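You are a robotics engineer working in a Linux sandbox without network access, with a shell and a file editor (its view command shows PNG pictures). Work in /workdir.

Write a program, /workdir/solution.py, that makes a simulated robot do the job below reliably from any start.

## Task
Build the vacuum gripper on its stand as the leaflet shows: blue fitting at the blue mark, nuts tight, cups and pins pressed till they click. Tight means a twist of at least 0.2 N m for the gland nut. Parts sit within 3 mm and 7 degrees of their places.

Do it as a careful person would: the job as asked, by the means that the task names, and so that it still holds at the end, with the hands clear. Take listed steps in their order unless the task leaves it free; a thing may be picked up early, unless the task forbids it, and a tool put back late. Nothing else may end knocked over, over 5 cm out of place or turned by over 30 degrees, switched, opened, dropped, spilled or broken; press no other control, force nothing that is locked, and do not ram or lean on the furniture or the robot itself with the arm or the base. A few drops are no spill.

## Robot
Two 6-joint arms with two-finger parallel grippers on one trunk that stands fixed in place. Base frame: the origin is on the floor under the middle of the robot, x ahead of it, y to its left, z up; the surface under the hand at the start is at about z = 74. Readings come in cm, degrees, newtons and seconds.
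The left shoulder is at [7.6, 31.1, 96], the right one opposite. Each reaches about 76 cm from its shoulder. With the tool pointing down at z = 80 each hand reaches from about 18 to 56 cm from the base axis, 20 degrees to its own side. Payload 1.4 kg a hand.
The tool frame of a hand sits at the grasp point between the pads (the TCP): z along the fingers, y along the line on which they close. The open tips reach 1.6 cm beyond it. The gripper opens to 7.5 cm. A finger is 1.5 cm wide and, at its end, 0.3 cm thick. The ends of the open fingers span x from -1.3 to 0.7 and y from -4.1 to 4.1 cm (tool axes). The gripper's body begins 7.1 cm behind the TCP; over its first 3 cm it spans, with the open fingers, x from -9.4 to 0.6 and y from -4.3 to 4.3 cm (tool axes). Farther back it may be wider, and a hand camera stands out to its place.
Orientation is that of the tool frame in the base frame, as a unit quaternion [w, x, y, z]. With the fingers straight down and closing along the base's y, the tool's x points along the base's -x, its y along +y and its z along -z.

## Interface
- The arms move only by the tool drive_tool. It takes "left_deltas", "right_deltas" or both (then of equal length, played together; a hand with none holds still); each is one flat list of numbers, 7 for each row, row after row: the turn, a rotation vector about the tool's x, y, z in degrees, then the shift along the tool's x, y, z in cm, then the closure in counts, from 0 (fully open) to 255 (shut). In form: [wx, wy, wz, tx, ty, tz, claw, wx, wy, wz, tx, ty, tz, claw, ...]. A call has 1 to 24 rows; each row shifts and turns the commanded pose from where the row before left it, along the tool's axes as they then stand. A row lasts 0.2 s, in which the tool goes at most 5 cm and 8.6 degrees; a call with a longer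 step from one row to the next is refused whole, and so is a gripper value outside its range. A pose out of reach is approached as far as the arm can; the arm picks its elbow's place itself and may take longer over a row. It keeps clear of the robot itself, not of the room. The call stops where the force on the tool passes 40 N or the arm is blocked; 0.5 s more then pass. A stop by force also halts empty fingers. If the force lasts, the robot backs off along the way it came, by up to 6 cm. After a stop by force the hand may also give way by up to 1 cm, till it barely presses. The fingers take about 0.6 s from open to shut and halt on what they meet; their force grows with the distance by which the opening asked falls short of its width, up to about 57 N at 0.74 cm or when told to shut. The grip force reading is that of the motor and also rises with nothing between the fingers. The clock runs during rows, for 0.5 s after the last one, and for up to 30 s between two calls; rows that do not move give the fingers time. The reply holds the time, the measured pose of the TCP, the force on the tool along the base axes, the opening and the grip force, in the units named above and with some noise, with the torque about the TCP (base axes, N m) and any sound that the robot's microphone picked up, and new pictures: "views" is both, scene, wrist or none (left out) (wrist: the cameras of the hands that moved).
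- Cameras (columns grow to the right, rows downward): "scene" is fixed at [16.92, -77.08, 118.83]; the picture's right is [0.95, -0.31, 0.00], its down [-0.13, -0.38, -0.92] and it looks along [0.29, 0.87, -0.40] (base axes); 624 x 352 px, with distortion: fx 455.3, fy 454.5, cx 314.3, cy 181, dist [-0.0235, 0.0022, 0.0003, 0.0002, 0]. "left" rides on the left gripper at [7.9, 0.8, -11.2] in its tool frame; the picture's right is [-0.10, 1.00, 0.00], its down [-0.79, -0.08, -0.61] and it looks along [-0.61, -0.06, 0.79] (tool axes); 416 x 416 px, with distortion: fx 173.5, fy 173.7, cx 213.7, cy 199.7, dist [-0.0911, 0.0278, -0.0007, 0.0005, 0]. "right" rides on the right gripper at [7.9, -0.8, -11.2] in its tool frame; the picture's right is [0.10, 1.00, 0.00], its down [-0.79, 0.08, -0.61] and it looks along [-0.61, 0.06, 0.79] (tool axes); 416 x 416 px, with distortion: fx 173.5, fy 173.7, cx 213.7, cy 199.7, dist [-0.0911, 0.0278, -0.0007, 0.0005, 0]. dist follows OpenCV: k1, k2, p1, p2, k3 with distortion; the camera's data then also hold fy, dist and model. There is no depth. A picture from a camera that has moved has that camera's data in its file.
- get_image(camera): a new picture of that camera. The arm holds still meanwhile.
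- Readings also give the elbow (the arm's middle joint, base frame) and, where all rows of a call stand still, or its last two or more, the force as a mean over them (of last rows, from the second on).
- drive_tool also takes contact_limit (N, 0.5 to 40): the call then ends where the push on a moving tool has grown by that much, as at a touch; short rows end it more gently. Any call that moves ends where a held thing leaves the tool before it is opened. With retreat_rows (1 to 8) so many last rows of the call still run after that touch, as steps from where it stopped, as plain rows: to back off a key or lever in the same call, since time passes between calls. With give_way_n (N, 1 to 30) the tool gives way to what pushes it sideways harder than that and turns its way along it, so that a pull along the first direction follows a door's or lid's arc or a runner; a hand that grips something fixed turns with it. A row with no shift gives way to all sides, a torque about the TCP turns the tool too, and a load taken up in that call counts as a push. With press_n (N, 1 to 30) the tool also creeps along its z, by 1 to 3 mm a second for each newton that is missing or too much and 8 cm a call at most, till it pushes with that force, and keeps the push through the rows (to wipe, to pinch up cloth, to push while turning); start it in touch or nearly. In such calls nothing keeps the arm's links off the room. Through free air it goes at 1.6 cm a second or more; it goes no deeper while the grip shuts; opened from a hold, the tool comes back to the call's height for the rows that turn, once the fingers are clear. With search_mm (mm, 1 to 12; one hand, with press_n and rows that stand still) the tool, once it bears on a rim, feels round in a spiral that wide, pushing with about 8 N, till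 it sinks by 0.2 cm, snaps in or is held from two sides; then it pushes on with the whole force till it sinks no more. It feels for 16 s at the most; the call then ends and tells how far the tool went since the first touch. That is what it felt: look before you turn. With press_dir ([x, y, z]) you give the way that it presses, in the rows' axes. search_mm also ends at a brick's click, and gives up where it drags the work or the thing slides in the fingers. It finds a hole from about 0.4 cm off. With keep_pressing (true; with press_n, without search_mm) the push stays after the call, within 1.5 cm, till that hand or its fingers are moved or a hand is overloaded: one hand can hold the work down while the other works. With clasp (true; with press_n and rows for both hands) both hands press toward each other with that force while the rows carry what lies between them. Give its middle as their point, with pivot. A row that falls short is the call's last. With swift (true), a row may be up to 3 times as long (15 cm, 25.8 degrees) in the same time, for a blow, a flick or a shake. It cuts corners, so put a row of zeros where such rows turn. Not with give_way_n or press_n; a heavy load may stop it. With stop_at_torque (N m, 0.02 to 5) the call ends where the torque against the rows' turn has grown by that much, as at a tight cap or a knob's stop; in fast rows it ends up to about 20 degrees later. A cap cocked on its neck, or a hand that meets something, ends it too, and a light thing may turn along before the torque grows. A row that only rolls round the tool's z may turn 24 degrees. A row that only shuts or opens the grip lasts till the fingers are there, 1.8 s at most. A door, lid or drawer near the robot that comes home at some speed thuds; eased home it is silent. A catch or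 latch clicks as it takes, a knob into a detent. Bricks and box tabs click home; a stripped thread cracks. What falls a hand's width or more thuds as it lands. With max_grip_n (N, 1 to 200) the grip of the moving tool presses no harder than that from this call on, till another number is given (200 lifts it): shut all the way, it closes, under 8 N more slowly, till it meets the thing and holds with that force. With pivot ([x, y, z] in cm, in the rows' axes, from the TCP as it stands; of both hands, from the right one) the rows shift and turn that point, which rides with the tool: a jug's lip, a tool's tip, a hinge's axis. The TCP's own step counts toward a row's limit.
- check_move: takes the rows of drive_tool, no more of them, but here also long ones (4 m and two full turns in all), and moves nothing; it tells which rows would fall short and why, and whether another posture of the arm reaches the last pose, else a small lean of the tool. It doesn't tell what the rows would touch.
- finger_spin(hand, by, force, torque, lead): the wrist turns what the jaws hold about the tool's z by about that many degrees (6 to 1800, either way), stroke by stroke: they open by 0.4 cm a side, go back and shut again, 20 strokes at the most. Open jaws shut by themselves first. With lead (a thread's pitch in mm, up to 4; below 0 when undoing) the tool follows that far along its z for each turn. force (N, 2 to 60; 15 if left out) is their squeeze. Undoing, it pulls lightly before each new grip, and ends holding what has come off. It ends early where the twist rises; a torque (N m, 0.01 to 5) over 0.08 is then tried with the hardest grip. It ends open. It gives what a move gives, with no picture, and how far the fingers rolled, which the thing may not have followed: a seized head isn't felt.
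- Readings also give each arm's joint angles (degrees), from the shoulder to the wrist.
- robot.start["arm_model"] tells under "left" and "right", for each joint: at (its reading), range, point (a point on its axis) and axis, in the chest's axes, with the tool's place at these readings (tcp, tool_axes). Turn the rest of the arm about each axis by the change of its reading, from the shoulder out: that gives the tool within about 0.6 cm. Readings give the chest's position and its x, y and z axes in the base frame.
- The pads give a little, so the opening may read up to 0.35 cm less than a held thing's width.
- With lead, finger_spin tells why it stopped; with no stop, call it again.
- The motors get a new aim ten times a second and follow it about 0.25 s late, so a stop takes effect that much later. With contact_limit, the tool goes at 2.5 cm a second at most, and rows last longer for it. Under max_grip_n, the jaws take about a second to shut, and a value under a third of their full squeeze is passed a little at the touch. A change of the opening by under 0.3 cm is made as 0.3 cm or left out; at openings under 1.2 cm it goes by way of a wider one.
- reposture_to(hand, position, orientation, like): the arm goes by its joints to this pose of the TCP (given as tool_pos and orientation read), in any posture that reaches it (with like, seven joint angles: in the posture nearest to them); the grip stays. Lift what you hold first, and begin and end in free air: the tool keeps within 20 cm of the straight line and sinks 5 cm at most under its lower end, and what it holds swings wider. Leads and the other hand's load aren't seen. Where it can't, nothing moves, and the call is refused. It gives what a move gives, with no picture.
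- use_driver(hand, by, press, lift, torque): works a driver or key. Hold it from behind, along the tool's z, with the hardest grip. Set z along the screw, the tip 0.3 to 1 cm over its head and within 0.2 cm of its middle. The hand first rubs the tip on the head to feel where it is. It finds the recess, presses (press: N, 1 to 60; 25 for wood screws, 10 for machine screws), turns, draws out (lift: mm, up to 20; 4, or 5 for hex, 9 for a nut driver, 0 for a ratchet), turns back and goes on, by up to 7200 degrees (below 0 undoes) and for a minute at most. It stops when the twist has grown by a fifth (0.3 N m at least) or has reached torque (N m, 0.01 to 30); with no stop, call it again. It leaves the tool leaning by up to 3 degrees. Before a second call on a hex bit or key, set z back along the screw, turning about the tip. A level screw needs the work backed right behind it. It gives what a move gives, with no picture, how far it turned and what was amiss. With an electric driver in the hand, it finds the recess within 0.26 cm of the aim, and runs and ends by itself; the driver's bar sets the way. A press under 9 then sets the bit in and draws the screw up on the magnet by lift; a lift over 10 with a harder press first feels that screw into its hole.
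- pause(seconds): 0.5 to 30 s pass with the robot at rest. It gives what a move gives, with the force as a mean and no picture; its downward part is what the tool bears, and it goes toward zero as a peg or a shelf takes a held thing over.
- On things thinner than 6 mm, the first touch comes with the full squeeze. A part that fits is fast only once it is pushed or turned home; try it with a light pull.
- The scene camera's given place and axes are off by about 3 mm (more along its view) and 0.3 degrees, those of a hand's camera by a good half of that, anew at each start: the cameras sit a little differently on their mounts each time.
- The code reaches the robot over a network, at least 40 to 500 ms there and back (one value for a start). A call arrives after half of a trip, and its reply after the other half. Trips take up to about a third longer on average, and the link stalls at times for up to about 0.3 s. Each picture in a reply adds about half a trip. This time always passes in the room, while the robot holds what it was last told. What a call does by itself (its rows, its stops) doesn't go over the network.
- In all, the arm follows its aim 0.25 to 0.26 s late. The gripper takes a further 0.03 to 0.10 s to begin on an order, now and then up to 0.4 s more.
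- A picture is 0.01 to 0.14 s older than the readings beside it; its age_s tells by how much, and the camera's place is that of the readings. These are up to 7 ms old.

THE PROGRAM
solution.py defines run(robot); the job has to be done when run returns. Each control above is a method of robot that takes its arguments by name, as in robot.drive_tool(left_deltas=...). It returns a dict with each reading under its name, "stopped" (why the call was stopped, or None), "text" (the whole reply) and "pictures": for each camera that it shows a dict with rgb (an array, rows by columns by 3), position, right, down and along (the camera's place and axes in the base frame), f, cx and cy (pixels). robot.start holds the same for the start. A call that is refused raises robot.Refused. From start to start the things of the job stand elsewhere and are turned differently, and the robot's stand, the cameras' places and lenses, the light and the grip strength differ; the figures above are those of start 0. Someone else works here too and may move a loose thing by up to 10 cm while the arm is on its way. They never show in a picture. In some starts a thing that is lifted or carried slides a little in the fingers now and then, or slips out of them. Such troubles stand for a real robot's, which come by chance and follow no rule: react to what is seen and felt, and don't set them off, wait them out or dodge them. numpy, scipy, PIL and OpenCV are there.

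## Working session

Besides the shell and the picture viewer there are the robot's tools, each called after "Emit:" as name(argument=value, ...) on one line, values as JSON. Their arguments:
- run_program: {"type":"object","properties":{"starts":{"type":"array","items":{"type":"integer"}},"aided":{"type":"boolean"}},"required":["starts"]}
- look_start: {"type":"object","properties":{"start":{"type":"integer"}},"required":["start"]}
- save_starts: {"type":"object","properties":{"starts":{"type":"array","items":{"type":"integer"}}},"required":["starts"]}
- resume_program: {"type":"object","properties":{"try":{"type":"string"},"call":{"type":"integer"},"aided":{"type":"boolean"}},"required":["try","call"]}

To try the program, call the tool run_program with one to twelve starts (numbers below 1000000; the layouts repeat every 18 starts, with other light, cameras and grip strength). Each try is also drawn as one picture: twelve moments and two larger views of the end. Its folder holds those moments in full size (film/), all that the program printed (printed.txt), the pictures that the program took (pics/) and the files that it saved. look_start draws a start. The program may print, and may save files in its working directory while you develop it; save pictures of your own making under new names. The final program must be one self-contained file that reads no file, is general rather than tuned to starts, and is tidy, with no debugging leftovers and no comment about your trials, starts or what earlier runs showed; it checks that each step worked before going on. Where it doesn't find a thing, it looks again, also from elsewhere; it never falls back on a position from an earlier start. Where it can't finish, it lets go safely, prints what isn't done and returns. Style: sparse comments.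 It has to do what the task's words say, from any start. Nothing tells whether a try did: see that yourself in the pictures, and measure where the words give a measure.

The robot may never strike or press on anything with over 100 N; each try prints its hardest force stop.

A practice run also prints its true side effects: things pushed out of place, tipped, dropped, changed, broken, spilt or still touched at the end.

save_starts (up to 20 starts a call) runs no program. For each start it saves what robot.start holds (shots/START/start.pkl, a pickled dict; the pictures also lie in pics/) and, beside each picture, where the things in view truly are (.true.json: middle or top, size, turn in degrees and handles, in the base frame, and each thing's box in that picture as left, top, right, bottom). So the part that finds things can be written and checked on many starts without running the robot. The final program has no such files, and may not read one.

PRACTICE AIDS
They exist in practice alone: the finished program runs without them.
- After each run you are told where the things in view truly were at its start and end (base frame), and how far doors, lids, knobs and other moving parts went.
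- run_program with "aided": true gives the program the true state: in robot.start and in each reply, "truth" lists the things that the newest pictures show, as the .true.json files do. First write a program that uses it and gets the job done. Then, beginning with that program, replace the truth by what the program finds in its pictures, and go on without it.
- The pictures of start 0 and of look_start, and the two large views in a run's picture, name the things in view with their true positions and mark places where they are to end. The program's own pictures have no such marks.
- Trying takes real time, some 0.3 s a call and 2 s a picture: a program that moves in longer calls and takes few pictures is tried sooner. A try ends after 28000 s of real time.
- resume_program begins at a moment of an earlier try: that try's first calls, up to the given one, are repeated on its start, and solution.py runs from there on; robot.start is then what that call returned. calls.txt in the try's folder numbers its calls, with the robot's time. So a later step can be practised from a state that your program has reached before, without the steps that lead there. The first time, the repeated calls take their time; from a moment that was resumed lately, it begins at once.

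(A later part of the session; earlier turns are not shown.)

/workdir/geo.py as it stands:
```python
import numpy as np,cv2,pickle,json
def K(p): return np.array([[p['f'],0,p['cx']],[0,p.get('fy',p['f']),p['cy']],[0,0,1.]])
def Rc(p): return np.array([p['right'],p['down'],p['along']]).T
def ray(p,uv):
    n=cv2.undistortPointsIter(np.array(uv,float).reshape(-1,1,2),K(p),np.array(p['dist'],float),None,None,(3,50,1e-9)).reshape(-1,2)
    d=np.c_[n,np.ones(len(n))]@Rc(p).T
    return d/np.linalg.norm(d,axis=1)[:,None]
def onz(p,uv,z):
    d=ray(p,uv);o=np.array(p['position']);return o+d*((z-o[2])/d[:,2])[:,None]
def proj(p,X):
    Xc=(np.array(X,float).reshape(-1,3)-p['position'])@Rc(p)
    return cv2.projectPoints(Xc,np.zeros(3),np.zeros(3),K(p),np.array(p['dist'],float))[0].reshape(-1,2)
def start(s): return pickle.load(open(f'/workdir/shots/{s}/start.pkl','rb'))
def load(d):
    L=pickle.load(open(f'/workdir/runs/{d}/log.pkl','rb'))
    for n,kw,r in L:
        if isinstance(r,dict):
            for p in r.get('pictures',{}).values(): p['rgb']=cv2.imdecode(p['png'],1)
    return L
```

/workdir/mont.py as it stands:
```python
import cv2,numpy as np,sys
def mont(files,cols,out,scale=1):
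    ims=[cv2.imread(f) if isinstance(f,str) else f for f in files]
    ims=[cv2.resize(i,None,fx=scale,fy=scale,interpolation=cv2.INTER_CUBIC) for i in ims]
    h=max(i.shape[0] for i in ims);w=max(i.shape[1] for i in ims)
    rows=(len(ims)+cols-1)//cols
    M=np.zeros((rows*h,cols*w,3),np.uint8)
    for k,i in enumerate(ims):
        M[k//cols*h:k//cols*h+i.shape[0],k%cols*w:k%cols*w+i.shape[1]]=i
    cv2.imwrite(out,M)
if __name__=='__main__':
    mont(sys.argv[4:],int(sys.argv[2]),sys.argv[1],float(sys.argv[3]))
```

```bash
cd /workdir && cat src/e_find.py src/f_arm.py src/g_plan.py
```

```text
from d_est import *

CELL = 0.5
GRID = np.stack(np.meshgrid(np.arange(10, 80, CELL), np.arange(-52, 60, CELL), indexing='ij'), -1)


class Bench(World):
    """The things of the job, and the ways to find them in pictures."""

    def __init__(self, start):
        super().__init__()
        self.tools = {side: Tool(self, start, side) for side in ('left', 'right')}
        self.refresh()
        self.cameras = {side: hand_camera(self, tool) for side, tool in self.tools.items()}
        self.large = [Frame(self, kind, None, (np.array([-500.0, 100 * i, TABLE]), np.eye(3)), [0] * 6)
                      for i, kind in enumerate(('stand', 'rack', 'board', 'manifold'))]
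        self.stand, self.rack, self.board, self.manifold = self.large
        self.parts = [Frame(self, kind, tray, (np.array(p, float), np.eye(3)), [0.03, 0.03, 0.01, 0.5, 0.5, 0])
                      for tray in (self.rack, self.board) for kind, *p in SLOTS[tray.kind]]
        self.missing = set(self.large)

    def read(self, reply):
        for tool in self.tools.values():
            tool.read(reply)
        self.refresh()

    def in_sight(self, view, X):
        rays = unit(np.reshape(X, (-1, 3)) - view.p)
        return view.within(view.project(X)) & (cast(list(self.tools.values()), view.p, rays)[1] == 0)

    def plan_view(self, body):
        """Points of the body and of a rim of mat as seen from above, by colour class, in the body's frame."""
        cells = np.mgrid[-17:17.1:CELL, -9:9.1:CELL, :1].reshape(3, -1).T
        eye = body.at([0, 0, 2000])
        rays = unit(body.at(cells) - eye)
        depth, material, _, _ = cast(self.bodies(body), eye, rays)
        cells[:, 2] = np.where(material > 0, (eye + rays * depth[:, None] - body.p) @ body.R[:, 2], 0.6)
        solid = (material > 0).reshape(69, -1)
        rim = (binary_dilation(solid, iterations=3) & ~binary_dilation(solid)).ravel()
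        shade = np.array([SHADES.get(name, '') for name in MATERIALS])[material]
        shade[(material == 0) & ~rim] = ''
        return {name: cells[shade == name] for name in set(shade) - {''}}

    def locate(self, view, body):
        """Best colour match of a thing that stands on the table: its score and pose."""
        coarse = GRID[::2, ::2]
        seen = self.in_sight(view, np.dstack([coarse, np.full(coarse.shape[:2], TABLE + 1.5)]))
        seen = seen.reshape(coarse.shape[:2]).repeat(2, 0).repeat(2, 1)
        layers, best = [], (0.0, body.pose)
        for name, points in self.plan_view(body).items():
            uv = view.project(np.dstack([GRID, np.full(GRID.shape[:2], TABLE + points[:, 2].mean())])).reshape(GRID.shape)
            layer = np.clip(view.sample(uv, view.shades[name].astype(np.float32)), 0, 1)
            if name in ('yellow', 'red', 'blue'):
                layer = (cv2.dilate(layer, np.ones((3, 3))) + cv2.dilate(layer, np.ones((5, 5)))) / 2
            layers.append((np.where(view.within(uv) & seen, layer, 0.25).astype(np.float32), points))
        for yaw in range(0, 360, 5):
            score = on_mat(GRID).astype(np.float32)
            for layer, points in layers:
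                kernel = np.zeros((73, 73), np.float32)
                np.add.at(kernel, tuple(np.rint(rz(yaw)[:2] @ points.T / CELL).astype(int) + 36), 1 / len(points))
                score *= np.maximum(cv2.filter2D(layer, -1, kernel, borderType=cv2.BORDER_CONSTANT), 0)
            if score.max() > best[0]:
                best = score.max(), (np.r_[GRID.reshape(-1, 2)[score.argmax()], TABLE], rz(yaw))
        return best[0] ** (3 / len(layers)), best[1]

    def agreement(self, view, *bodies):
        share, amount = np.array([view.fits[b] for b in self.bodies() if b.kind != 'stem' and set(bodies) & set(b.lineage())]).T
        return share @ amount / max(amount.sum(), 1e-6)

    def acquire(self, view, body):
        """Finds a thing on the table afresh; keeps the result only where its whole outline fits."""
        score, (p, R) = self.locate(view, body)
        saved, best = self.save(), (0.72, None, view.fits)
        corners = np.array([[x, y, 1.0] for x in (0.9, -0.9) for y in (0.8, -0.8)]) * body.solids[0].points.max(0)
        for along in (0, -1.2, 1.2, -2.4, 2.4) if score > 0.35 else ():
            self.restore(saved)
            self.place(body, None, (p + R[:, 0] * along, R), [10, 10, 0.01, 0.03, 0.03, 30])
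            self.expect(body, view.camera, compose(invert(view.camera.pose), body.pose), [1.2, 1.2, 99, 99, 99, 4])
            self.observe(view)
            self.observe(view)
            fit = min(view.fits[body][0], self.agreement(view, body)) + 0.1 * (body is self.manifold)
            if fit > best[0] and self.in_sight(view, body.at(corners)).sum() >= 3:
                best = fit, self.save(), view.fits
        self.restore(best[1] or saved)
        view.p, view.R, view.fits = *view.camera.pose, best[2]
        if best[1]:
            self.missing.discard(body)

    def digest(self, view):
        """Takes a picture in. A thing that is not where it was is sought nearby, else marked as missing."""
        saved = self.save()
        self.observe(view, self.missing)
        shown = sorted((b for b in self.large if view.fits[b][1] > 20), key=lambda b: -view.fits[b][1])
        for body in [b for b in shown if not b.parent]:
            if self.agreement(view, *shown) > 0.55:
                break
            self.restore(saved)
            view.p, view.R = view.camera.pose
            score, pose = self.locate(view, body)
            if score > 0.35:
                self.expect(body, view.camera, compose(invert(view.camera.pose), pose), [1, 1, 99, 99, 99, 4])
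            self.observe(view, self.missing)
        for body in shown:
            if body is not self.stand and not body.parent and self.agreement(view, body) < 0.4:
                self.restore(saved)
                self.loosen(body, [1, 1, 0, 0, 0, 5])
                self.observe(view, self.missing)
                if self.agreement(view, body) < 0.7:
                    self.missing.add(body)
                    self.restore(saved)
                    self.observe(view, self.missing)
from e_find import *


class Unfinished(Exception):
    pass


def raised(pose, height):
    return pose[0] + UP * height, pose[1]


class Arm:
    """Moves one hand. All poses are true ones, as the bench estimates them."""

    def __init__(self, robot, bench, side):
        self.robot, self.bench, self.side = robot, bench, side
        self.tool, self.kin = bench.tools[side], bench.tools[side].kin
        self.sign = 1 if side == 'left' else -1
        self.claw, self.reply, self.view, self.heard = 0.0, robot.start, None, ''

    @property
    def push(self):
        return self.reply.get(self.side + '_mean force', self.reply[self.side + '_ft_force'])[2]

    def drive(self, path, hold=0, look=False, **options):
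        """Plays the steps between the poses of the path; tells why it stopped, if it did."""
        rows = [np.r_[rotvec(a[1].T @ b[1]), a[1].T @ (b[0] - a[0]), self.claw] for a, b in zip(path, path[1:])]
        rows += [np.r_[np.zeros(6), self.claw]] * hold
        for i in range(0, len(rows), 24):
            if look and i + 24 >= len(rows):
                options['views'] = 'wrist'
            self.reply = self.robot.drive_tool(**{self.side + '_deltas': np.ravel(rows[i:i + 24]).tolist()}, **options)
            self.heard += self.reply['text']
            self.bench.read(self.reply)
            if self.reply['stopped']:
                break
        if look:
            self.look(self.reply.get('pictures'))
        return self.reply['stopped']

    def look(self, pictures=None):
        pictures = pictures or self.robot.get_image(camera=self.side)['pictures']
        self.view = View(pictures[self.side], self.bench.cameras[self.side])
        self.bench.digest(self.view)

    def reading_for(self, pose):
        q = self.tool.joints_for(pose)
        if q is None:
            return compose(pose, compose(invert(self.tool.pose), self.tool.reading))
        return compose(self.kin.forward(q), self.tool.slip)

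    def move(self, pose, speed=2.0, **options):
        (p, R), goal = self.tool.reading, self.reading_for(pose)
        way, turn = goal[0] - p, rotvec(R.T @ goal[1])
        n = int(max(np.linalg.norm(way) / speed, np.linalg.norm(turn) / 6)) + 1
        return self.drive([(p + way * s, R @ rot(turn * s)) for s in np.linspace(0, 1, n + 1)], **options)

    def lift(self, height, speed=1.5, **options):
        while height > 1 and self.kin.margin(self.tool.joints_for(raised(self.tool.pose, height))) < 1:
            height -= 0.5
        return self.move(raised(self.tool.pose, height), speed, **options)

    def travel(self, pose, ceiling=86.0, bend=None, **options):
        """Rises, swings across by the joints and comes down on the pose."""
        if self.tool.p[2] < ceiling - 0.5:
            self.lift(ceiling - self.tool.p[2])
        heights = np.linspace(max(ceiling - pose[0][2], 0), 0, 12)
        joints = [self.tool.joints_for(raised(pose, h)) for h in heights]
        goal = max(joints, key=lambda q: min(self.kin.margin(q), 4))
        if goal is None:
            raise Unfinished('a place is out of reach')
        ends = self.tool.reading, compose(self.kin.forward(goal), self.tool.slip)
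        for n in range(1, 99):
            path = [ends[0]]
            for s in np.arange(1, n) / n:
                p, R = self.kin.forward(self.tool.q + (goal - self.tool.q) * s)
                p[2] = max(p[2], min(ends[0][0][2], ends[1][0][2]))
                path.append(bend(p, R) if bend else (p, R))
            path.append(ends[1])
            if all(np.linalg.norm(b[0] - a[0]) < 3.5 and np.linalg.norm(rotvec(a[1].T @ b[1])) < 8 for a, b in zip(path, path[1:])):
                break
        self.drive(path)
        return self.move(pose, 1.2, hold=1, **options)

    def grip(self, width, **options):
        self.claw = float(np.clip(255 * (1 - width / 7.5), 0, 255))
        self.drive([], hold=2, **options)

    def steer(self, frame, goal, tolerance=0.04, point=(0, 0, 0), tries=6):
        """Brings a point of the hand, or of what it holds, to the goal, which is asked anew after each picture."""
        fresh = True
        for _ in range(tries):
            error = goal() - frame.at(point)
            if np.linalg.norm(error * [1, 1, 0.4]) < tolerance:
                if fresh:
                    break
                self.look()
                fresh = True
            else:
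                self.move((self.tool.p + error, self.tool.R), 0.5, hold=1)
                fresh = fresh and np.linalg.norm(error) < 0.25
from f_arm import *

PAD = np.array([-0.1, 0.0, 1.25])
GRIPS = {'filter': (0.5, 0.91, 2.0), 'stem': (2.0, 0.84, 2.2), 'nut': (0.35, 2.6, 3.5), 'cup': (0.45, 1.5, 2.6), 'pin': (2.8, 1.15, 1.7)}


@cache
def surface(solid):
    if isinstance(solid, Cone):
        s, a = np.meshgrid(np.linspace(0, 1, int(solid.length / 0.4) + 2), np.radians(np.arange(0, 360, 30)))
        r = solid.r0 + (solid.r1 - solid.r0) * s
        return solid.foot + np.stack([r * np.cos(a), r * np.sin(a), s * solid.length], -1).reshape(-1, 3)
    low, high = solid.points.min(0), solid.points.max(0)
    axes = [np.linspace(a, b, int((b - a) / 0.7) + 2) for a, b in zip(low[:2], high[:2])]
    return np.stack(np.meshgrid(*axes, high[2]), -1).reshape(-1, 3)


@cache
def hand_hulls(width):
    bulk = [box(-10, 1.4, -4.8, 4.8, -20, -5.6, 'hand'), box(-10, -4, -width / 2 - 2, width / 2 + 2, -6, -3.6, 'hand'),
            box(0, 10.9, -2.6, 2.6, -14.5, -9.8, 'hand')]
    return finger_solids(1, width)[:3] + finger_solids(-1, width)[:3] + bulk


def pinch(kind, foot, heading, tilt):
    """The tool pose that holds an upright part whose foot is at this point."""
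    R = aim(heading, tilt)
    lowest = min((R @ (np.array([x, 0, 1.6]) - PAD))[2] for x in (0.6, -0.7))
    return foot + UP * (GRIPS[kind][0] - lowest) - R @ PAD, R


class Site:
    """The surroundings of one place of work, for judging hand poses there."""

    def __init__(self, bench, centre, without=()):
        points = np.vstack([b.at(surface(s)) for b in bench.bodies() if b.kind != 'hand' and b not in without for s in b.solids])
        self.points = points[np.linalg.norm(points[:, :2] - centre[:2], axis=1) < 20]
        self.back = max(bench.stand.p[0] + 9, centre[0] + 4.5)

    def clearance(self, pose, width):
        hulls = hand_hulls(width)
        x, y, z = (np.vstack([h.points for h in hulls]) @ pose[1].T + pose[0]).T
        local = (self.points[self.points[:, 2] > z.min() - 0.15] - pose[0]) @ pose[1]
        gaps = [(local @ h.planes[:, :3].T + h.planes[:, 3]).max(1).min(initial=9) for h in hulls]
        leaflet = (self.back + 0.42 * (z - TABLE) - x).min()
        trunk = np.maximum(x - 17.8, z - 86).min()
        return min(*gaps, leaflet, trunk, 5 * (z.min() - TABLE))

    def cost(self, arm, pose, width, rise):
        """How awkward the pose is for this arm, with room to rise from it; infinite where it won't do."""
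        cost = 0.0
        for height in (rise, 0):
            q = arm.tool.joints_for(raised(pose, height))
            if arm.kin.margin(q) < 2:
                return np.inf
            cost += 4 / arm.kin.margin(q) + (25 / (q[2] - arm.kin.zero[2])) ** 2 + (q[5] / 130) ** 2
        gap = self.clearance(pose, width)
        return cost + 8 * max(0.6 - gap, 0) ** 2 + 50 * max(0.1 - gap, 0) if gap > -0.3 else np.inf


def best_heading(site, arm, kind, foot, tilt, rise):
    return min((site.cost(arm, pinch(kind, foot, h, tilt), GRIPS[kind][2], rise) + (h / 90) ** 2, h) for h in range(-130, 131, 10))


def plan_part(bench, arms, part, seat):
    """The arm, tilt and two headings with which a part is best taken and set in."""
    sites = [(Site(bench, p, [part]), p) for p in (part.p, seat)]
    options = []
    for arm in arms:
        for tilt in range(0, 51, 5):
            (take, first), (put, second) = (best_heading(site, arm, part.kind, p, tilt, 6) for site, p in sites)
            options.append((take + put + ((tilt - 12) / 14) ** 2, arm, tilt, first, second))
    cost, *plan = min(options, key=lambda o: o[0])
    if cost == np.inf:
        raise Unfinished(f'a {part.kind} is out of reach')
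    return plan


def bar_grasp(pose, along, heading, tilt, lean=0):
    R = rot([lean, 0, 0]) @ aim(heading, tilt)
    return compose(pose, (np.array([along, 0, 0.75 + abs(tilt) / 100 + abs(lean) / 30]) - R @ PAD, R))


def plan_manifold(bench, arms, goal):
    """The next carry of the manifold: to the goal, or to a free place from which another grasp gets it there."""
    bar = bench.manifold
    grasps = list(product(arms, (0, -2, 2, -4, 4), (0, 180), (-25, -15, 0, 12, 25, 35)))

    def judge(pose, grasps, leans):
        site, costs = Site(bench, pose[0], [bar]), {}
        site.back = max(site.back, pose[0][0] + 6)
        for arm, *grasp in grasps:
            options = []
            for lean in leans:
                if not options or min(options)[0] > abs(lean) / 2 + 2:
                    options.append((site.cost(arm, bar_grasp(pose, *grasp, lean), 4.4, 4) + abs(lean) / 2, lean))
            if min(options)[0] < np.inf:
                costs[(arm, *grasp)] = min(options)[0] + (grasp[0] / 4) ** 2 + ((grasp[2] - 8) / 25) ** 2, min(options)[1]
        return costs

    def cheapest(costs):
        ranked = sorted(costs, key=costs.get)
        return [g for arm, heading in product(arms, (0, 180)) for g in [g for g in ranked if g[::2] == (arm, heading)][:3]]

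    take, put = judge(bar.pose, grasps, (0, -5, 5, -10, 10, -15, 15)), judge(goal, grasps, (0, -3, 3, -6, 6, -9, 9))
    options = [(take[g][0] + put[g][0], g, goal, put[g][1]) for g in take if g in put]
    if min([o[0] for o in options], default=99) > 13:
        others = np.vstack([b.at(surface(s)) for b in bench.large[:3] for s in b.solids])
        places = []
        for x, y, yaw in product(range(26, 50, 3), range(-24, 31, 4), range(0, 360, 15)):
            pose = np.array([x, y, TABLE]), rz(yaw)
            extent = 11.2 * abs(pose[1][0, 0]) + 2
            gap = (np.abs((others - pose[0]) @ pose[1] + [0, 0.8, 0])[:, :2] - [11.2, 2.4]).max(1).min()
            if gap > 1.2 and 20.5 + extent < x < bench.stand.p[0] + 6 - extent:
                places.append((abs(x - 34) / 10 + abs(y) / 20 + 1 / gap, yaw, pose))
        for yaw in range(0, 360, 15):
            for cost, _, pose in sorted((p for p in places if p[1] == yaw), key=lambda p: p[0])[:8:2]:
                down = judge(pose, cheapest(take), (0,))
                onward = [c[0] + put[g][0] for g, c in judge(pose, cheapest(put) if down else [], (0,)).items()]
                options += [(take[g][0] + c[0] + min(onward) + cost + 2, g, pose, 0) for g, c in down.items() if onward]
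    if not options:
        raise Unfinished('the manifold is out of reach')
    _, grasp, pose, lean = min(options, key=lambda o: o[0])
    return grasp[0], grasp[1:], take[grasp][1], pose, lean
```

```bash
cd /workdir && cat src/h_job.py dev.py show.py
```

```text
from g_plan import *

LOOKOUTS = [(33, 28, -10, 15), (33, 8, -25, 15), (43, 12, -10, 15), (22, 12, -10, 0), (22, 30, 0, 0), (43, 32, 0, 15),
            (48, 14, 10, 25), (50, 30, -20, 25)]
ENTRY = {'filter': PORT_TOP, 'stem': PORT_TOP, 'nut': 7.2, 'cup': 7.2, 'pin': BAR_TOP}


class Job:
    def __init__(self, robot):
        self.bench = Bench(robot.start)
        self.arms = [Arm(robot, self.bench, side) for side in self.bench.tools]
        self.bar, self.fitted, self.out = self.bench.manifold, {}, set(self.arms)

    def use(self, arm):
        for other in self.arms:
            if other in self.out - {arm}:
                other.travel((np.array([26, 42 * other.sign, 98]), aim(10 * other.sign, 10)))
        self.out = {arm}
        return arm

    def scout(self, arm, x, y, heading, tilt):
        self.use(arm).travel((np.array([x, y * arm.sign, 100]), aim(heading * arm.sign, tilt)), look=True)
        for body in self.bench.large:
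            if body in self.bench.missing:
                self.bench.acquire(arm.view, body)

    def survey(self):
        for arm in self.arms:
            for lookout in LOOKOUTS[:3]:
                self.scout(arm, *lookout)
        for arm, lookout in product(self.arms[::-1], LOOKOUTS[3:]):
            if self.bench.missing:
                self.scout(arm, *lookout)
        if self.bench.missing:
            raise Unfinished('cannot find the ' + ', '.join(b.kind for b in self.bench.missing))

    def hold(self, arm, body):
        """Books the body as held: it lies flat against the pads, midway between them."""
        self.bench.attach(body, arm.tool)
        p, R = body.local
        axis = R[:, 2]
        grasped = p + axis * ((PAD - p) @ axis)
        if body is self.bar:
            grasped = PAD - R[:, 1] * ((PAD - p) @ R[:, 1])
            turn = rot(np.degrees(np.cross(R[:, 1], [0, np.sign(R[1, 1]), 0])))
        else:
            turn = rot(np.degrees(np.cross(axis, unit(axis * [1, 0, 1]))))
        self.bench.place(body, arm.tool, (grasped * [1, 0, 1] + turn @ (p - grasped), turn @ R), [0] * 6)
        self.bench.loosen(body, [0.05, 0.02, 0.05, 0.7, 2.5, 0.7], compose(arm.tool.pose, (PAD, np.eye(3))))

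    def mount(self):
        bar, bench = self.bar, self.bench
        arm, grasp, lean, _, last_lean = plan_manifold(bench, self.arms, raised(bench.stand.pose, BED))
        self.use(arm).grip(5.0)
        arm.travel(raised(bar_grasp(bar.pose, *grasp, lean), 4), look=True)
        arm.move(bar_grasp(bar.pose, *grasp, lean), 1.0, hold=1, look=True)
        arm.steer(arm.tool, lambda: bar_grasp(bar.pose, *grasp, lean)[0], 0.1)
        arm.grip(0)
        self.hold(arm, bar)
        arm.lift(4, look=True)
        bed = lambda h: compose(bench.stand.pose, (UP * (BED + h), rot([last_lean, 0, 0])))
        carry = lambda h: compose(bed(h), compose(invert(bar.pose), arm.tool.pose))
        arm.travel(carry(3), look=True)
        arm.move(carry(1.2), 0.7, hold=1, look=True)
        arm.steer(bar, lambda: bed(1.2)[0])
        arm.move((arm.tool.p - UP * 1.5, arm.tool.R), 0.2, contact_limit=7, look=True)
        bench.attach(bar, bench.stand)
        bench.loosen(bar, [0.1, 0.1, 0.1, 2, 1, 1])
        arm.grip(5.0)
        arm.lift(4, look=True)
        bench.expect(bar, bench.stand, raised(LEVEL, BED), [0.1, 0.1, 0.03, 0.3, 0.1, 0.5])
        self.fitted['manifold', 0] = bar

    def pick(self, arm, part, heading, tilt):
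        pose = lambda: pinch(part.kind, part.p, heading, tilt)
        self.use(arm).grip(GRIPS[part.kind][2] + 0.6)
        arm.travel(raised(pose(), 4), look=True)
        arm.move(pose(), 1.0, hold=1, look=True)
        arm.steer(arm.tool, lambda: pose()[0], 0.07)
        arm.grip(0)
        self.bench.loosen(part.parent, [0.03, 0.03, 0, 0, 0, 0.2])
        self.hold(arm, part)
        arm.look()
        arm.lift(4, 0.7, look=True)

    def fit(self, kind, x):
        bar, bench = self.bar, self.bench
        part = next(p for p in bench.parts if p.kind == kind and p.parent is not bar)
        seat = lambda h: bar.at([x, 0, ENTRY[kind] + h])
        arm, tilt, first, second = plan_part(bench, self.arms, part, seat({'filter': -.5, 'nut': -5}.get(kind, -1.1)))
        self.pick(arm, part, first, tilt)
        arm.travel(pinch(kind, seat(2), second, tilt), look=True)
        carry = lambda h: compose(compose((seat(h), rot(np.degrees(np.cross(part.R[:, 2], bar.R[:, 2])))), (-part.p, np.eye(3))), arm.tool.pose)
        arm.move(carry(0.4), 0.4, hold=1, look=True)
        arm.steer(part, lambda: seat(0.35))
        for i in range({'filter': 1, 'nut': 6}.get(kind, 2)):
            if arm.move(raised(arm.tool.pose, -.8 if kind == 'filter' else -1), 0.15, contact_limit=6, look=True):
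                break
        down = (arm.tool.reading[1].T @ -UP).tolist()
        if kind in ('cup', 'pin'):
            for i in range(6):
                arm.move(raised(arm.tool.pose, -.15), 0.15, hold=2, look=True)
                if arm.push > 28: break
        if kind == 'nut':
            for i in range(24):
                p, R = arm.tool.pose
                c = seat(0)
                spin = lambda a, b, dz=0: [arm.reading_for((c + rz(s) @ (p - c) + UP * dz * (s - a) / (b - a), rz(s) @ R)) for s in np.linspace(a, b, 16)]
                if arm.drive(spin(0, -80 if i else -40, -.03), stop_at_torque=0.4, look=i < 2):
                    break
                bench.attach(part, bar)
                bench.loosen(part, [0.02, 0.02, 0.05, 1, 1, 0])
                arm.grip(3.5)
                p, R = arm.tool.pose
                arm.drive(spin(0, 80), hold=1, look=True)
                arm.move(pinch(kind, part.p, second + 40, tilt), hold=1)
                arm.grip(0)
                bench.attach(part, arm.tool)
        bench.attach(part, bar)
        bench.loosen(part, [0.05, 0.05, 0.1, 2, 2, 0])
        if kind == 'filter':
            bench.place(part, bar, (np.array([x, 0, .7]), np.eye(3)), [0] * 6)
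        bench.loosen(bar, [0.03, 0.03, 0, 0, 0, 0.2])
        arm.grip(GRIPS[kind][2], look=True)
        arm.lift(5, 1.0, look=True)
        self.fitted[kind, x] = part

    def run(self):
        if not self.fitted:
            self.survey()
            self.mount()
        for kind in ('filter', 'stem', 'nut', 'cup', 'pin'):
            for x in PIN_HOLES[1:] if kind == 'pin' else PORTS[2:]:
                if (kind, x) not in self.fitted:
                    self.fit(kind, x)
        self.use(None)


def run(robot):
    Job(robot).run()


import pickle as _pk, traceback as _tb, time as _tm, base64 as _b64, zlib as _zl, re as _re
np.set_printoptions(precision=2, suppress=True, linewidth=250)
def _f(v, n=2): return '[' + ' '.join(('%.*f' % (n, x)).replace('0.', '.', 1) if abs(x) < 1 else '%.*f' % (n, x) for x in np.ravel(v)) + ']'
class Rec:
    def __init__(s, robot):
        s._r = robot; s.start = robot.start; s.Refused = robot.Refused; s.log = [('start', {}, s._slim(robot.start))]
        s.out = open('o.txt', 'w'); s.snaps = []; s.checks = {}; s.base = 0
    def _slim(s, r):
        d = dict(r)
        d['pictures'] = {k: {**{a: b for a, b in p.items() if a != 'rgb'}, 'png': cv2.imencode('.png', p['rgb'])[1]} for k, p in (r.get('pictures') or {}).items()}
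        return d
    def say(s, *a): print(*a, file=s.out, flush=True)
    def n(s): return len(s.log) - 1 + s.base
    def __getattr__(s, n):
        f = getattr(s._r, n)
        def g(**kw):
            r = f(**kw); s.log.append((n, dict(kw), s._slim(r))); return r
        return g
def _rel(b):
    w = b.world; ref = w.stand if b is w.manifold else w.manifold
    p, R = compose(invert(ref.pose), b.pose)
    return b.kind + _f(p) + (_f(rotvec(R), 1) if b is w.manifold else _f(np.degrees(R[:2, 2]), 1))
_run = run
def run(robot):
    rec = Rec(robot); t0 = _tm.time(); jobs = []; focus = []
    read0, digest0, init0 = Bench.read, Bench.digest, Job.__init__
    def read(w, r):
        read0(w, r)
        kw = rec.log[-1][1]; side = 'left' if 'left_deltas' in kw else 'right'; t = w.tools[side]
        held = [b for b in w.bodies() if b.parent is t]
        if held: focus[:] = held
        rows = np.reshape(kw.get(side + '_deltas', []), (-1, 7))
        extra = {k: v for k, v in r.items() if not k.startswith(('left', 'right', 'chest', 'clock', 'text', 'stopped', 'pict', 'truth', 'arm_model'))}
        rec.say(rec.n(), side[0], '%dr' % len(rows), *['%s=%s' % (k[:7], v) for k, v in kw.items() if not k.endswith(('deltas', 'dir', 'views'))], *([_rel(b) for b in held] or [_f(t.p)]),
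                'F' + _f(r.get(side + '_mean force', r[side + '_ft_force']), 0), 'T%.2f' % r[side + '_wrist_torque'][2], 'w%.2f/%d' % (t.width, r[side + '_grasp_force']), (r['stopped'] or '')[:110], extra or '')
    def snap(w, v):
        rec.snaps.append((rec.n(), len(rec.log) - 1, v.camera.parent.side, [f.pose for f in w.frames], [t.width for t in w.tools.values()]))
    def digest(w, v, *a, **k):
        t = v.camera.parent; p0 = t.p - w.stand.p; o = digest0(w, v, *a, **k); snap(w, v)
        rec.say('    look', _f(t.p - w.stand.p - p0), *['%s%d/%d' % (b.kind[0], 100 * v.fits[b][0], v.fits[b][1]) for b in w.large if v.fits[b][1] > 15], *[_rel(b) + '%d/%d' % (100 * v.fits[b][0], v.fits[b][1]) for b in focus], *['!' + b.kind for b in w.missing])
        return o
    def init(j, *a):
        init0(j, *a); jobs.append(j)
        if CHECK:
            c = _pk.loads(_zl.decompress(_b64.b64decode(CHECK))); w = j.bench; F = w.frames; rec.base = c['n']
            w.restore((c['x'], c['P'], [(None if i is None else F[i], l) for i, l in c['links']])); w.missing = {F[i] for i in c['missing']}
            j.fitted = {k: F[i] for k, i in c['fitted'].items()}; j.out = {a for a in j.arms if a.side in c['out']}
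            for a, cl in zip(j.arms, c['claws']): a.claw = cl
    def traced(name, f):
        def g(j, *a, **k):
            w = j.bench; F = w.frames
            if name in CHECKPOINTS:
                rec.checks[rec.n()] = dict(n=rec.n(), x=w.x.copy(), P=w.P.copy(), links=[(F.index(f.parent) if f.parent else None, f.local) for f in F], missing=[F.index(b) for b in w.missing],
                                           fitted={k: F.index(v) for k, v in j.fitted.items()}, out=[a.side for a in j.out if a], claws=[a.claw for a in j.arms])
            rec.say('>>', name, *[getattr(x, 'side', None) or getattr(x, 'kind', None) or (x if isinstance(x, (str, int, float)) else '.') for x in a], '@%d' % rec.n(), '%ds' % (_tm.time() - t0))
            try: return f(j, *a, **k)
            except Exception as e:
                if not hasattr(e, 'said'): e.said = 1; rec.say('!!', name, type(e).__name__, e, '@%d' % rec.n())
                raise
        return g
    old = dict(vars(Job))
    Bench.read, Bench.digest, Job.__init__ = read, digest, init
    for name, f in old.items():
        if callable(f) and name not in QUIET: setattr(Job, name, traced(name, f))
    try: _run(rec)
    except Exception: print(_tb.format_exc()[-1500:]); rec.say(_tb.format_exc())
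    finally:
        Bench.read, Bench.digest = read0, digest0
        for name, f in old.items():
            if callable(f): setattr(Job, name, f)
        rec.say('END', '%ds' % (_tm.time() - t0), *[_rel(b) for b in jobs[0].fitted.values()]); rec.out.close()
        _pk.dump(rec.log, open('log.pkl', 'wb')); _pk.dump((rec.snaps, rec.checks), open('snaps.pkl', 'wb'))
QUIET = ('__init__', 'use', 'hold', 'run')
CHECKPOINTS = ('fit', 'mount', 'tighten')
"""show.py run focus half scale n...   focus: tip | kind:index | full ; n<0 → no dots"""
import sys;sys.path.insert(0,'src')
from g_plan import *
from dv2 import *
import geo,pickle
from mont import mont
d=sys.argv[1];L=pickle.load(open(f'runs/{d}/log.pkl','rb'));SN=pickle.load(open(f'runs/{d}/snaps.pkl','rb'))[0]
w=Bench(geo.start(0))
def view(n):
    s=min(SN[::-1],key=lambda s:abs(s[0]-abs(n)));_,i,side,poses,widths=s
    for f,(p,R) in zip(w.frames,poses): f.p,f.R=p,R
    for t,x in zip(w.tools.values(),widths): t.solids=hand_solids(x);t.width=x
    p=L[i][2]['pictures'][side];p['rgb']=cv2.imdecode(p['png'],1);v=View(p,w.cameras[side]);v.n=s[0];return v
if __name__=='__main__':
  ims=[];half=int(sys.argv[3]);S=float(sys.argv[4])
  for n in map(int,sys.argv[5:]):
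    v=view(n)
    if sys.argv[2]=='full': im=draw(w,v,S,dots=n>0)[:int(270*S)][::-1,::-1].copy()
    else: im=crop(w,v,v.camera.parent.at([0,0,1.6]) - UP*float(sys.argv[2][3:] or 0) if sys.argv[2][:3]=='tip' else w.manifold.at([float(sys.argv[2]),0,4]),(half,half),S,dots=n>0)
    cv2.putText(im,str(v.n),(4,16),0,.55,(0,255,255),2);ims.append(im)
  mont(ims,min(len(ims),max(1,1650//ims[0].shape[1])),'v/a.png')
```

View /workdir/start0/pics/000_scene.png

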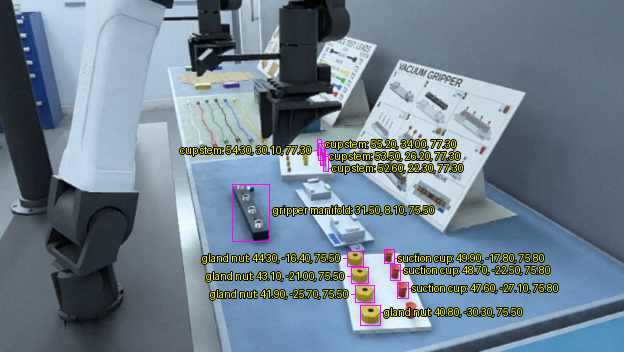

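```bash
cd /workdir && ls runs runs/007_start5 v; sed -n 1,140p runs/007_start5/o.txt | cut -c1-200
```

```text
runs:
002_start1
003_start0
004_start0
004_start5
004_start7
005_start0
006_start19
006_start20
006_start21
006_start22
006_start27
006_start28
006_start29
006_start30
006_start32
006_start33
006_start34
006_start35
007_start5
008_start5

runs/007_start5:
calls.txt
film
film.png
log.pkl
o.txt
pics
printed.txt
snaps.pkl
solution.py

v:
a.png
b.png
>> survey @0 0s
>> scout left 33 28 -10 15 @0 0s
1 r 12r [25.89 -41.77 97.97] F[3 -2 3] T-0.06 w7.49/0  
2 r 2r [26.01 -42.10 98.01] F[2 -0 0] T-0.11 w7.49/0  
3 l 6r [32.73 27.85 99.98] F[4 -0 2] T0.07 w7.49/0  
4 l 2r [33.16 28.13 100.03] F[4 -1 2] T0.07 w7.49/0  
    look [.00 .00 .00] !rack !stand !manifold !board
>> scout left 33 8 -25 15 @4 16s
5 l 7r [33.02 7.87 100.27] F[-4 4 -4] T-0.05 w7.49/0  
6 l 2r [33.06 7.99 99.97] F[-5 4 -4] T-0.08 w7.49/0  
    look [.45 .30 -.05] s92/76 r99/15 b91/24 m46/48
>> scout left 43 12 -10 15 @6 26s
7 l 4r [42.87 12.00 99.99] F[-7 4 -4] T-0.09 w7.49/0  
8 l 2r [42.92 12.03 99.99] F[-8 4 -5] T-0.05 w7.49/0  
    look [.09 .14 .16] s96/86 r97/22 b91/28
>> scout right 33 28 -10 15 @8 29s
9 l 13r [25.28 42.02 97.88] F[4 1 1] T0.05 w7.49/0  
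10 l 2r [25.96 42.00 97.95] F[0 1 -2] T0.06 w7.49/0  
11 r 5r [32.92 -28.15 100.25] F[-4 -1 -2] T0.05 w7.49/0  
12 r 2r [32.95 -27.90 100.04] F[-1 -0 2] T0.04 w7.49/0  
    look [-.28 .04 .50] s93/52 b98/48 m71/24
>> scout right 33 8 -25 15 @12 37s
13 r 7r [33.39 -7.87 99.77] F[-5 -4 -3] T0.03 w7.49/0  
14 r 2r [33.07 -8.07 99.77] F[0 -0 -5] T0.03 w7.49/0  
    look [-.20 .01 -.18] s93/76 r95/26 b95/38 m62/67
>> scout right 43 12 -10 15 @14 42s
15 r 4r [42.97 -11.91 100.21] F[-8 -4 -4] T0.06 w7.49/0  
16 r 2r [43.01 -12.03 100.07] F[-8 -4 -5] T0.03 w7.49/0  
    look [-.00 .07 .09] s94/79 b97/38 m66/15
>> mount @16 45s
17 r 13r [25.13 -42.04 98.10] F[4 -2 2] T-0.05 w7.49/0  
18 r 2r [25.81 -42.00 98.13] F[-3 1 -2] T-0.05 w7.49/0  
19 l 2r [26.56 42.35 98.07] F[-2 -1 -2] T0.11 w4.99/0  
20 l 14r [25.76 5.69 86.03] F[-3 4 0] T-0.09 w4.99/0  
21 l 7r [26.25 5.12 80.10] F[-0 -0 2] T-0.08 w4.99/0  
    look [.08 .02 .00] s93/54 m65/260
22 l 6r [26.05 5.47 76.13] F[0 -0 3] T-0.04 w4.99/0  
    look [.01 .03 -.02] s92/46 m60/281
23 l 2r [26.06 5.49 76.10] F[-2 3 4] T-0.07 w2.98/59  
24 l 3r manifold[-2.20 -15.73 3.20][.5 -.6 29.9] F[-0 0 -7] T-0.03 w2.98/59  
    look [.01 -.04 .01] s91/60 m75/246 manifold[-2.15 -15.77 3.22][-1.5 -.6 29.6]75/246
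25 l 5r manifold[-1.86 -15.56 9.89][-1.5 -.8 29.6] F[1 -1 -7] T-0.06 w2.98/58  
26 l 5r manifold[.20 .08 10.29][.3 -1.0 2.2] F[-6 6 -4] T0.04 w2.98/59  
27 l 5r manifold[-.64 -.60 5.74][-1.2 .7 -1.2] F[1 0 -1] T0.03 w2.98/58  
    look [.10 .05 -.03] s96/88 m78/246 manifold[-.69 -.50 5.71][-1.1 .7 -1.0]78/246
28 l 4r manifold[-.13 -.05 3.70][-.3 .4 -1.1] F[3 -1 -2] T-0.09 w2.98/59  
    look [-.00 -.01 -.05] s95/86 m76/242 manifold[-.12 -.05 3.64][-.4 .5 -1.1]76/242
29 l 2r manifold[-.04 -.01 3.64][-.3 .4 -1.2] F[-6 6 -3] T-0.07 w2.98/59  
30 l 2r manifold[.12 .13 3.76][-.0 .1 -1.2] F[-6 7 -3] T-0.05 w2.98/58  
31 l 2r manifold[-.03 -.03 3.66][-.3 .4 -1.2] F[5 -4 -4] T-0.06 w2.98/59  
32 l 2r manifold[-.05 -.04 3.66][-.3 .4 -1.2] F[-3 2 -5] T-0.07 w2.98/58  
33 l 2r manifold[.06 .06 3.72][-.1 .2 -1.2] F[-1 1 -4] T-0.04 w2.98/58  
34 l 2r manifold[.06 .06 3.73][-.1 .2 -1.2] F[5 -4 -5] T-0.05 w2.98/59  
35 l 8r contact=7 manifold[-.07 -.13 3.39][-.3 .4 -1.3] F[3 -2 1] T-0.07 w2.98/58 STOP7
    look [-.00 -.00 .01] s93/88 m77/244 manifold[-.07 -.13 3.39][-.3 .5 -1.2]77/244
36 l 2r [41.90 3.39 79.45] F[2 -2 0] T-0.02 w4.99/0  
37 l 3r [42.11 3.17 83.03] F[1 -1 -3] T-0.07 w4.99/0  
    look [.03 -.00 -.00] s95/84 m49/265 manifold[-.16 -.03 3.48][-5.3 2.6 .4]49/265
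>> fit filter 3.08 @37 99s
>> pick left filter 10 15 @37 100s
38 l 2r [42.00 3.25 82.88] F[5 -4 -2] T-0.07 w2.59/0  
39 l 3r [42.10 3.14 85.92] F[1 -1 -2] T-0.07 w2.59/0  
40 l 14r [32.79 40.63 86.56] F[4 1 -0] T-0.03 w2.59/0  
41 l 5r [34.12 40.91 82.33] F[-1 -1 2] T-0.02 w2.59/0  
    look [-.10 -.05 -.08] r95/82 manifold[.06 .15 2.89][-.8 .3 .3]58/2
42 l 6r [34.12 40.82 78.11] F[1 2 2] T-0.01 w2.59/0  
    look [-.01 .08 -.01] r93/74 manifold[.06 .15 2.90][-.8 .3 .3]0/0
43 l 2r [34.00 40.79 77.91] F[2 2 0] T-0.01 w2.59/0  
44 l 2r [33.98 40.77 77.87] F[1 1 0] T-0.01 w0.80/59  
    look [.02 -.00 .02] r91/74 manifold[.06 .15 2.90][-.8 .3 .3]0/0
46 l 6r filter[-38.06 -7.21 2.32][-.2 -2.4] F[-1 -0 -3] T0.00 w0.80/58  
    look [-.05 -.06 .01] r96/77 filter[-38.00 -7.25 2.32][-.2 -3.0]93/9
47 l 3r filter[-38.13 -7.06 6.66][-.1 -3.5] F[-1 0 -3] T0.01 w0.80/59  
48 l 15r filter[3.45 -.24 7.88][-2.1 -1.9] F[-6 5 -1] T-0.08 w0.80/58  
49 l 4r filter[2.83 -.46 5.03][-.2 -.9] F[-0 0 2] T-0.06 w0.80/59  
    look [-.09 -.12 .05] s95/96 b94/44 m19/179 filter[2.97 -.54 5.07][-.5 -1.3]97/6
50 l 6r filter[3.24 .10 3.38][.1 -.6] F[-6 5 -0] T-0.02 w0.80/59  
    look [.09 .07 .04] s94/97 b93/44 m17/194 filter[3.18 .20 3.42][-.2 -1.3]63/9
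51 l 2r filter[3.00 .08 3.19][-.0 -1.0] F[-6 4 -0] T-0.05 w0.80/58  
52 l 2r filter[3.10 .10 3.27][-.1 -1.1] F[-5 4 -1] T-0.06 w0.80/59  
53 l 2r filter[3.13 .05 3.26][-.1 -1.1] F[2 -2 -0] T-0.08 w0.80/59  
54 l 2r filter[3.11 .00 3.24][-.0 -1.0] F[6 -6 -1] T-0.05 w0.80/59  
55 l 2r filter[3.11 -.00 3.25][-.0 -1.0] F[6 -5 -1] T-0.07 w0.80/59  
56 l 2r filter[2.98 -.07 3.31][.1 -1.0] F[4 -2 -3] T-0.05 w0.80/59  
57 l 6r contact=6 filter[2.92 -.16 3.22][.2 -.8] F[-6 5 0] T0.00 w0.80/58 STOP6
    look [.00 .09 -.01] s93/102 b93/43 m16/176 filter[2.83 -.15 3.20][.1 -1.2]94/7
58 l 2r [41.60 .43 81.90] F[3 -2 -0] T-0.05 w1.98/0  
    look [.06 -.02 .08] s93/103 b92/43 m27/193 filter[3.08 .00 .70][.0 .0]0/0
59 l 5r [41.98 .03 86.62] F[1 -0 -4] T-0.07 w1.98/0  
    look [.05 .06 .00] s95/85 b94/46 m32/165 filter[3.08 -.00 .70][.0 .0]0/0
>> fit filter 9.23 @59 153s
>> pick left filter 10 20 @59 154s
60 l 2r [41.92 .22 86.68] F[0 1 -3] T-0.06 w2.59/0  
61 l 14r [31.98 36.79 86.38] F[4 1 0] T0.08 w2.59/0  
62 l 5r [32.80 36.91 82.21] F[3 0 -0] T0.08 w2.59/0  
    look [-.01 .03 .00] s88/21 r95/79 m20/20 filter[3.08 .00 .70][.0 .0]0/0
63 l 6r [32.85 36.99 78.04] F[-0 -1 3] T0.05 w2.59/0  
    look [.02 -.03 .01] s78/18 r89/74 filter[3.08 .00 .70][.0 .0]0/0
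64 l 2r [32.60 36.94 77.87] F[3 0 -0] T0.09 w2.59/0  
65 l 2r [32.69 36.91 77.93] F[3 1 -4] T0.03 w2.59/0  
66 l 2r [32.84 37.00 78.01] F[-1 -1 -1] T0.05 w0.80/58  
    look [-.00 -.02 .01] s76/18 r89/75 filter[3.08 .00 .70][.0 .0]0/0
68 l 6r filter[-34.06 -8.73 2.66][.2 -4.0] F[0 0 -5] T0.04 w0.80/58  
    look [.02 .07 .03] s86/21 r95/77 m16/20 filter[-34.14 -8.68 2.68][.4 -5.1]91/12
69 l 3r filter[-34.23 -8.57 6.50][.4 -5.3] F[0 -0 -3] T0.05 w0.80/58  
70 l 17r filter[9.68 -.59 7.41][-2.5 -3.1] F[-8 7 -1] T-0.11 w0.80/58  
71 l 4r filter[8.86 -.53 5.14][-.3 -2.6] F[-8 7 0] T-0.07 w0.80/59  
    look [-.02 -.06 .05] s96/83 b94/57 m32/148 filter[8.94 -.54 5.18][-.8 -3.8]88/12
72 l 6r filter[9.31 .58 3.44][-.3 -1.7] F[-8 9 1] T0.02 w0.80/59  
    look [-.03 .02 .01] s96/86 b94/58 m33/154 filter[9.29 .55 3.44][-.5 -2.2]96/8
73 l 3r filter[9.00 .10 2.99][-.1 -1.7] F[4 -4 0] T-0.01 w0.80/58  
74 l 2r filter[9.22 -.04 3.36][-.1 -1.7] F[-3 3 -2] T-0.05 w0.80/59  
    look [.09 .09 .04] s96/88 b94/57 m33/147 filter[9.14 .07 3.38][-.4 -2.5]68/10
76 l 2r filter[9.21 .09 3.48][-.5 -2.6] F[-2 2 -1] T-0.04 w0.80/59  
77 l 2r filter[9.16 -.24 3.24][-.2 -2.2] F[5 -5 -0] T-0.08 w0.80/58  
78 l 2r filter[9.52 .10 3.69][-.8 -2.8] F[-6 8 -0] T-0.07 w0.80/58  
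79 l 6r contact=6 filter[9.50 .11 3.72][-.8 -2.8] F[-6 6 0] T-0.06 w0.80/58 STOP3
    look [-.05 .03 -.06] s97/85 b94/59 m35/143 filter[9.47 .06 3.65][-.8 -3.2]75/11
80 l 2r [42.19 -6.27 82.73] F[0 -1 0] T-0.06 w1.98/0  
    look [.02 -.00 .01] s97/87 b94/59 m39/145 filter[9.23 .00 .70][.0 .0]0/0
81 l 5r [42.41 -6.43 87.29] F[0 0 -3] T-0.01 w1.98/0  
    look [.00 -.03 .03] s97/73 b95/59 m40/129 filter[9.23 .00 .70][.0 .0]0/0
>> fit stem 3.08 @81 204s
>> pick left stem 0 15 @81 205s
82 l 2r [42.39 -6.46 87.97] F[-5 5 -1] T-0.05 w2.78/0  
83 l 16r [41.57 37.96 85.81] F[6 1 -0] T0.06 w2.78/0  
84 l 4r [42.82 38.02 82.69] F[-2 0 3] T0.09 w2.78/0  
    look [.02 .03 .04] s86/21 r97/87 filter[9.23 .00 .70][.0 .0]0/0
85 l 6r [42.55 37.89 78.36] F[-0 0 3] T0.06 w2.78/0  
    look [.04 .04 .03] r98/86 filter[9.23 .00 .70][.0 .0]0/0
86 l 2r [42.73 37.94 78.35] F[-3 0 2] T-0.04 w0.67/59  
    look [-.01 -.03 -.02] r98/88 filter[9.23 .00 .70][.0 .0]0/0
88 l 6r stem[-34.91 .89 1.18][-.4 -1.6] F[1 -0 -3] T0.01 w0.67/59  
    look [.02 -.02 -.01] s86/17 r98/88 stem[-34.88 1.00 1.20][-.5 -2.9]41/6
89 l 3r stem[-34.99 1.13 5.44][-.4 -3.3] F[0 0 -4] T0.01 w0.67/58  
90 l 13r stem[3.37 -.87 5.96][-1.5 -2.3] F[-6 6 -1] T-0.05 w0.67/59  
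91 l 2r stem[3.08 -.27 5.09][-.5 -2.3] F[-2 1 1] T-0.07 w0.67/58  
    look [.04 .07 .00] s96/88 b94/45 m41/172 stem[3.01 -.25 5.10][-.4 -2.4]3/6
92 l 6r stem[2.97 .41 3.37][.5 -.9] F[-8 6 -0] T0.06 w0.67/59  
    look [-.05 -.04 .03] s96/93 b95/45 m41/188 stem[3.01 .35 3.39][.5 -1.0]12/5
```

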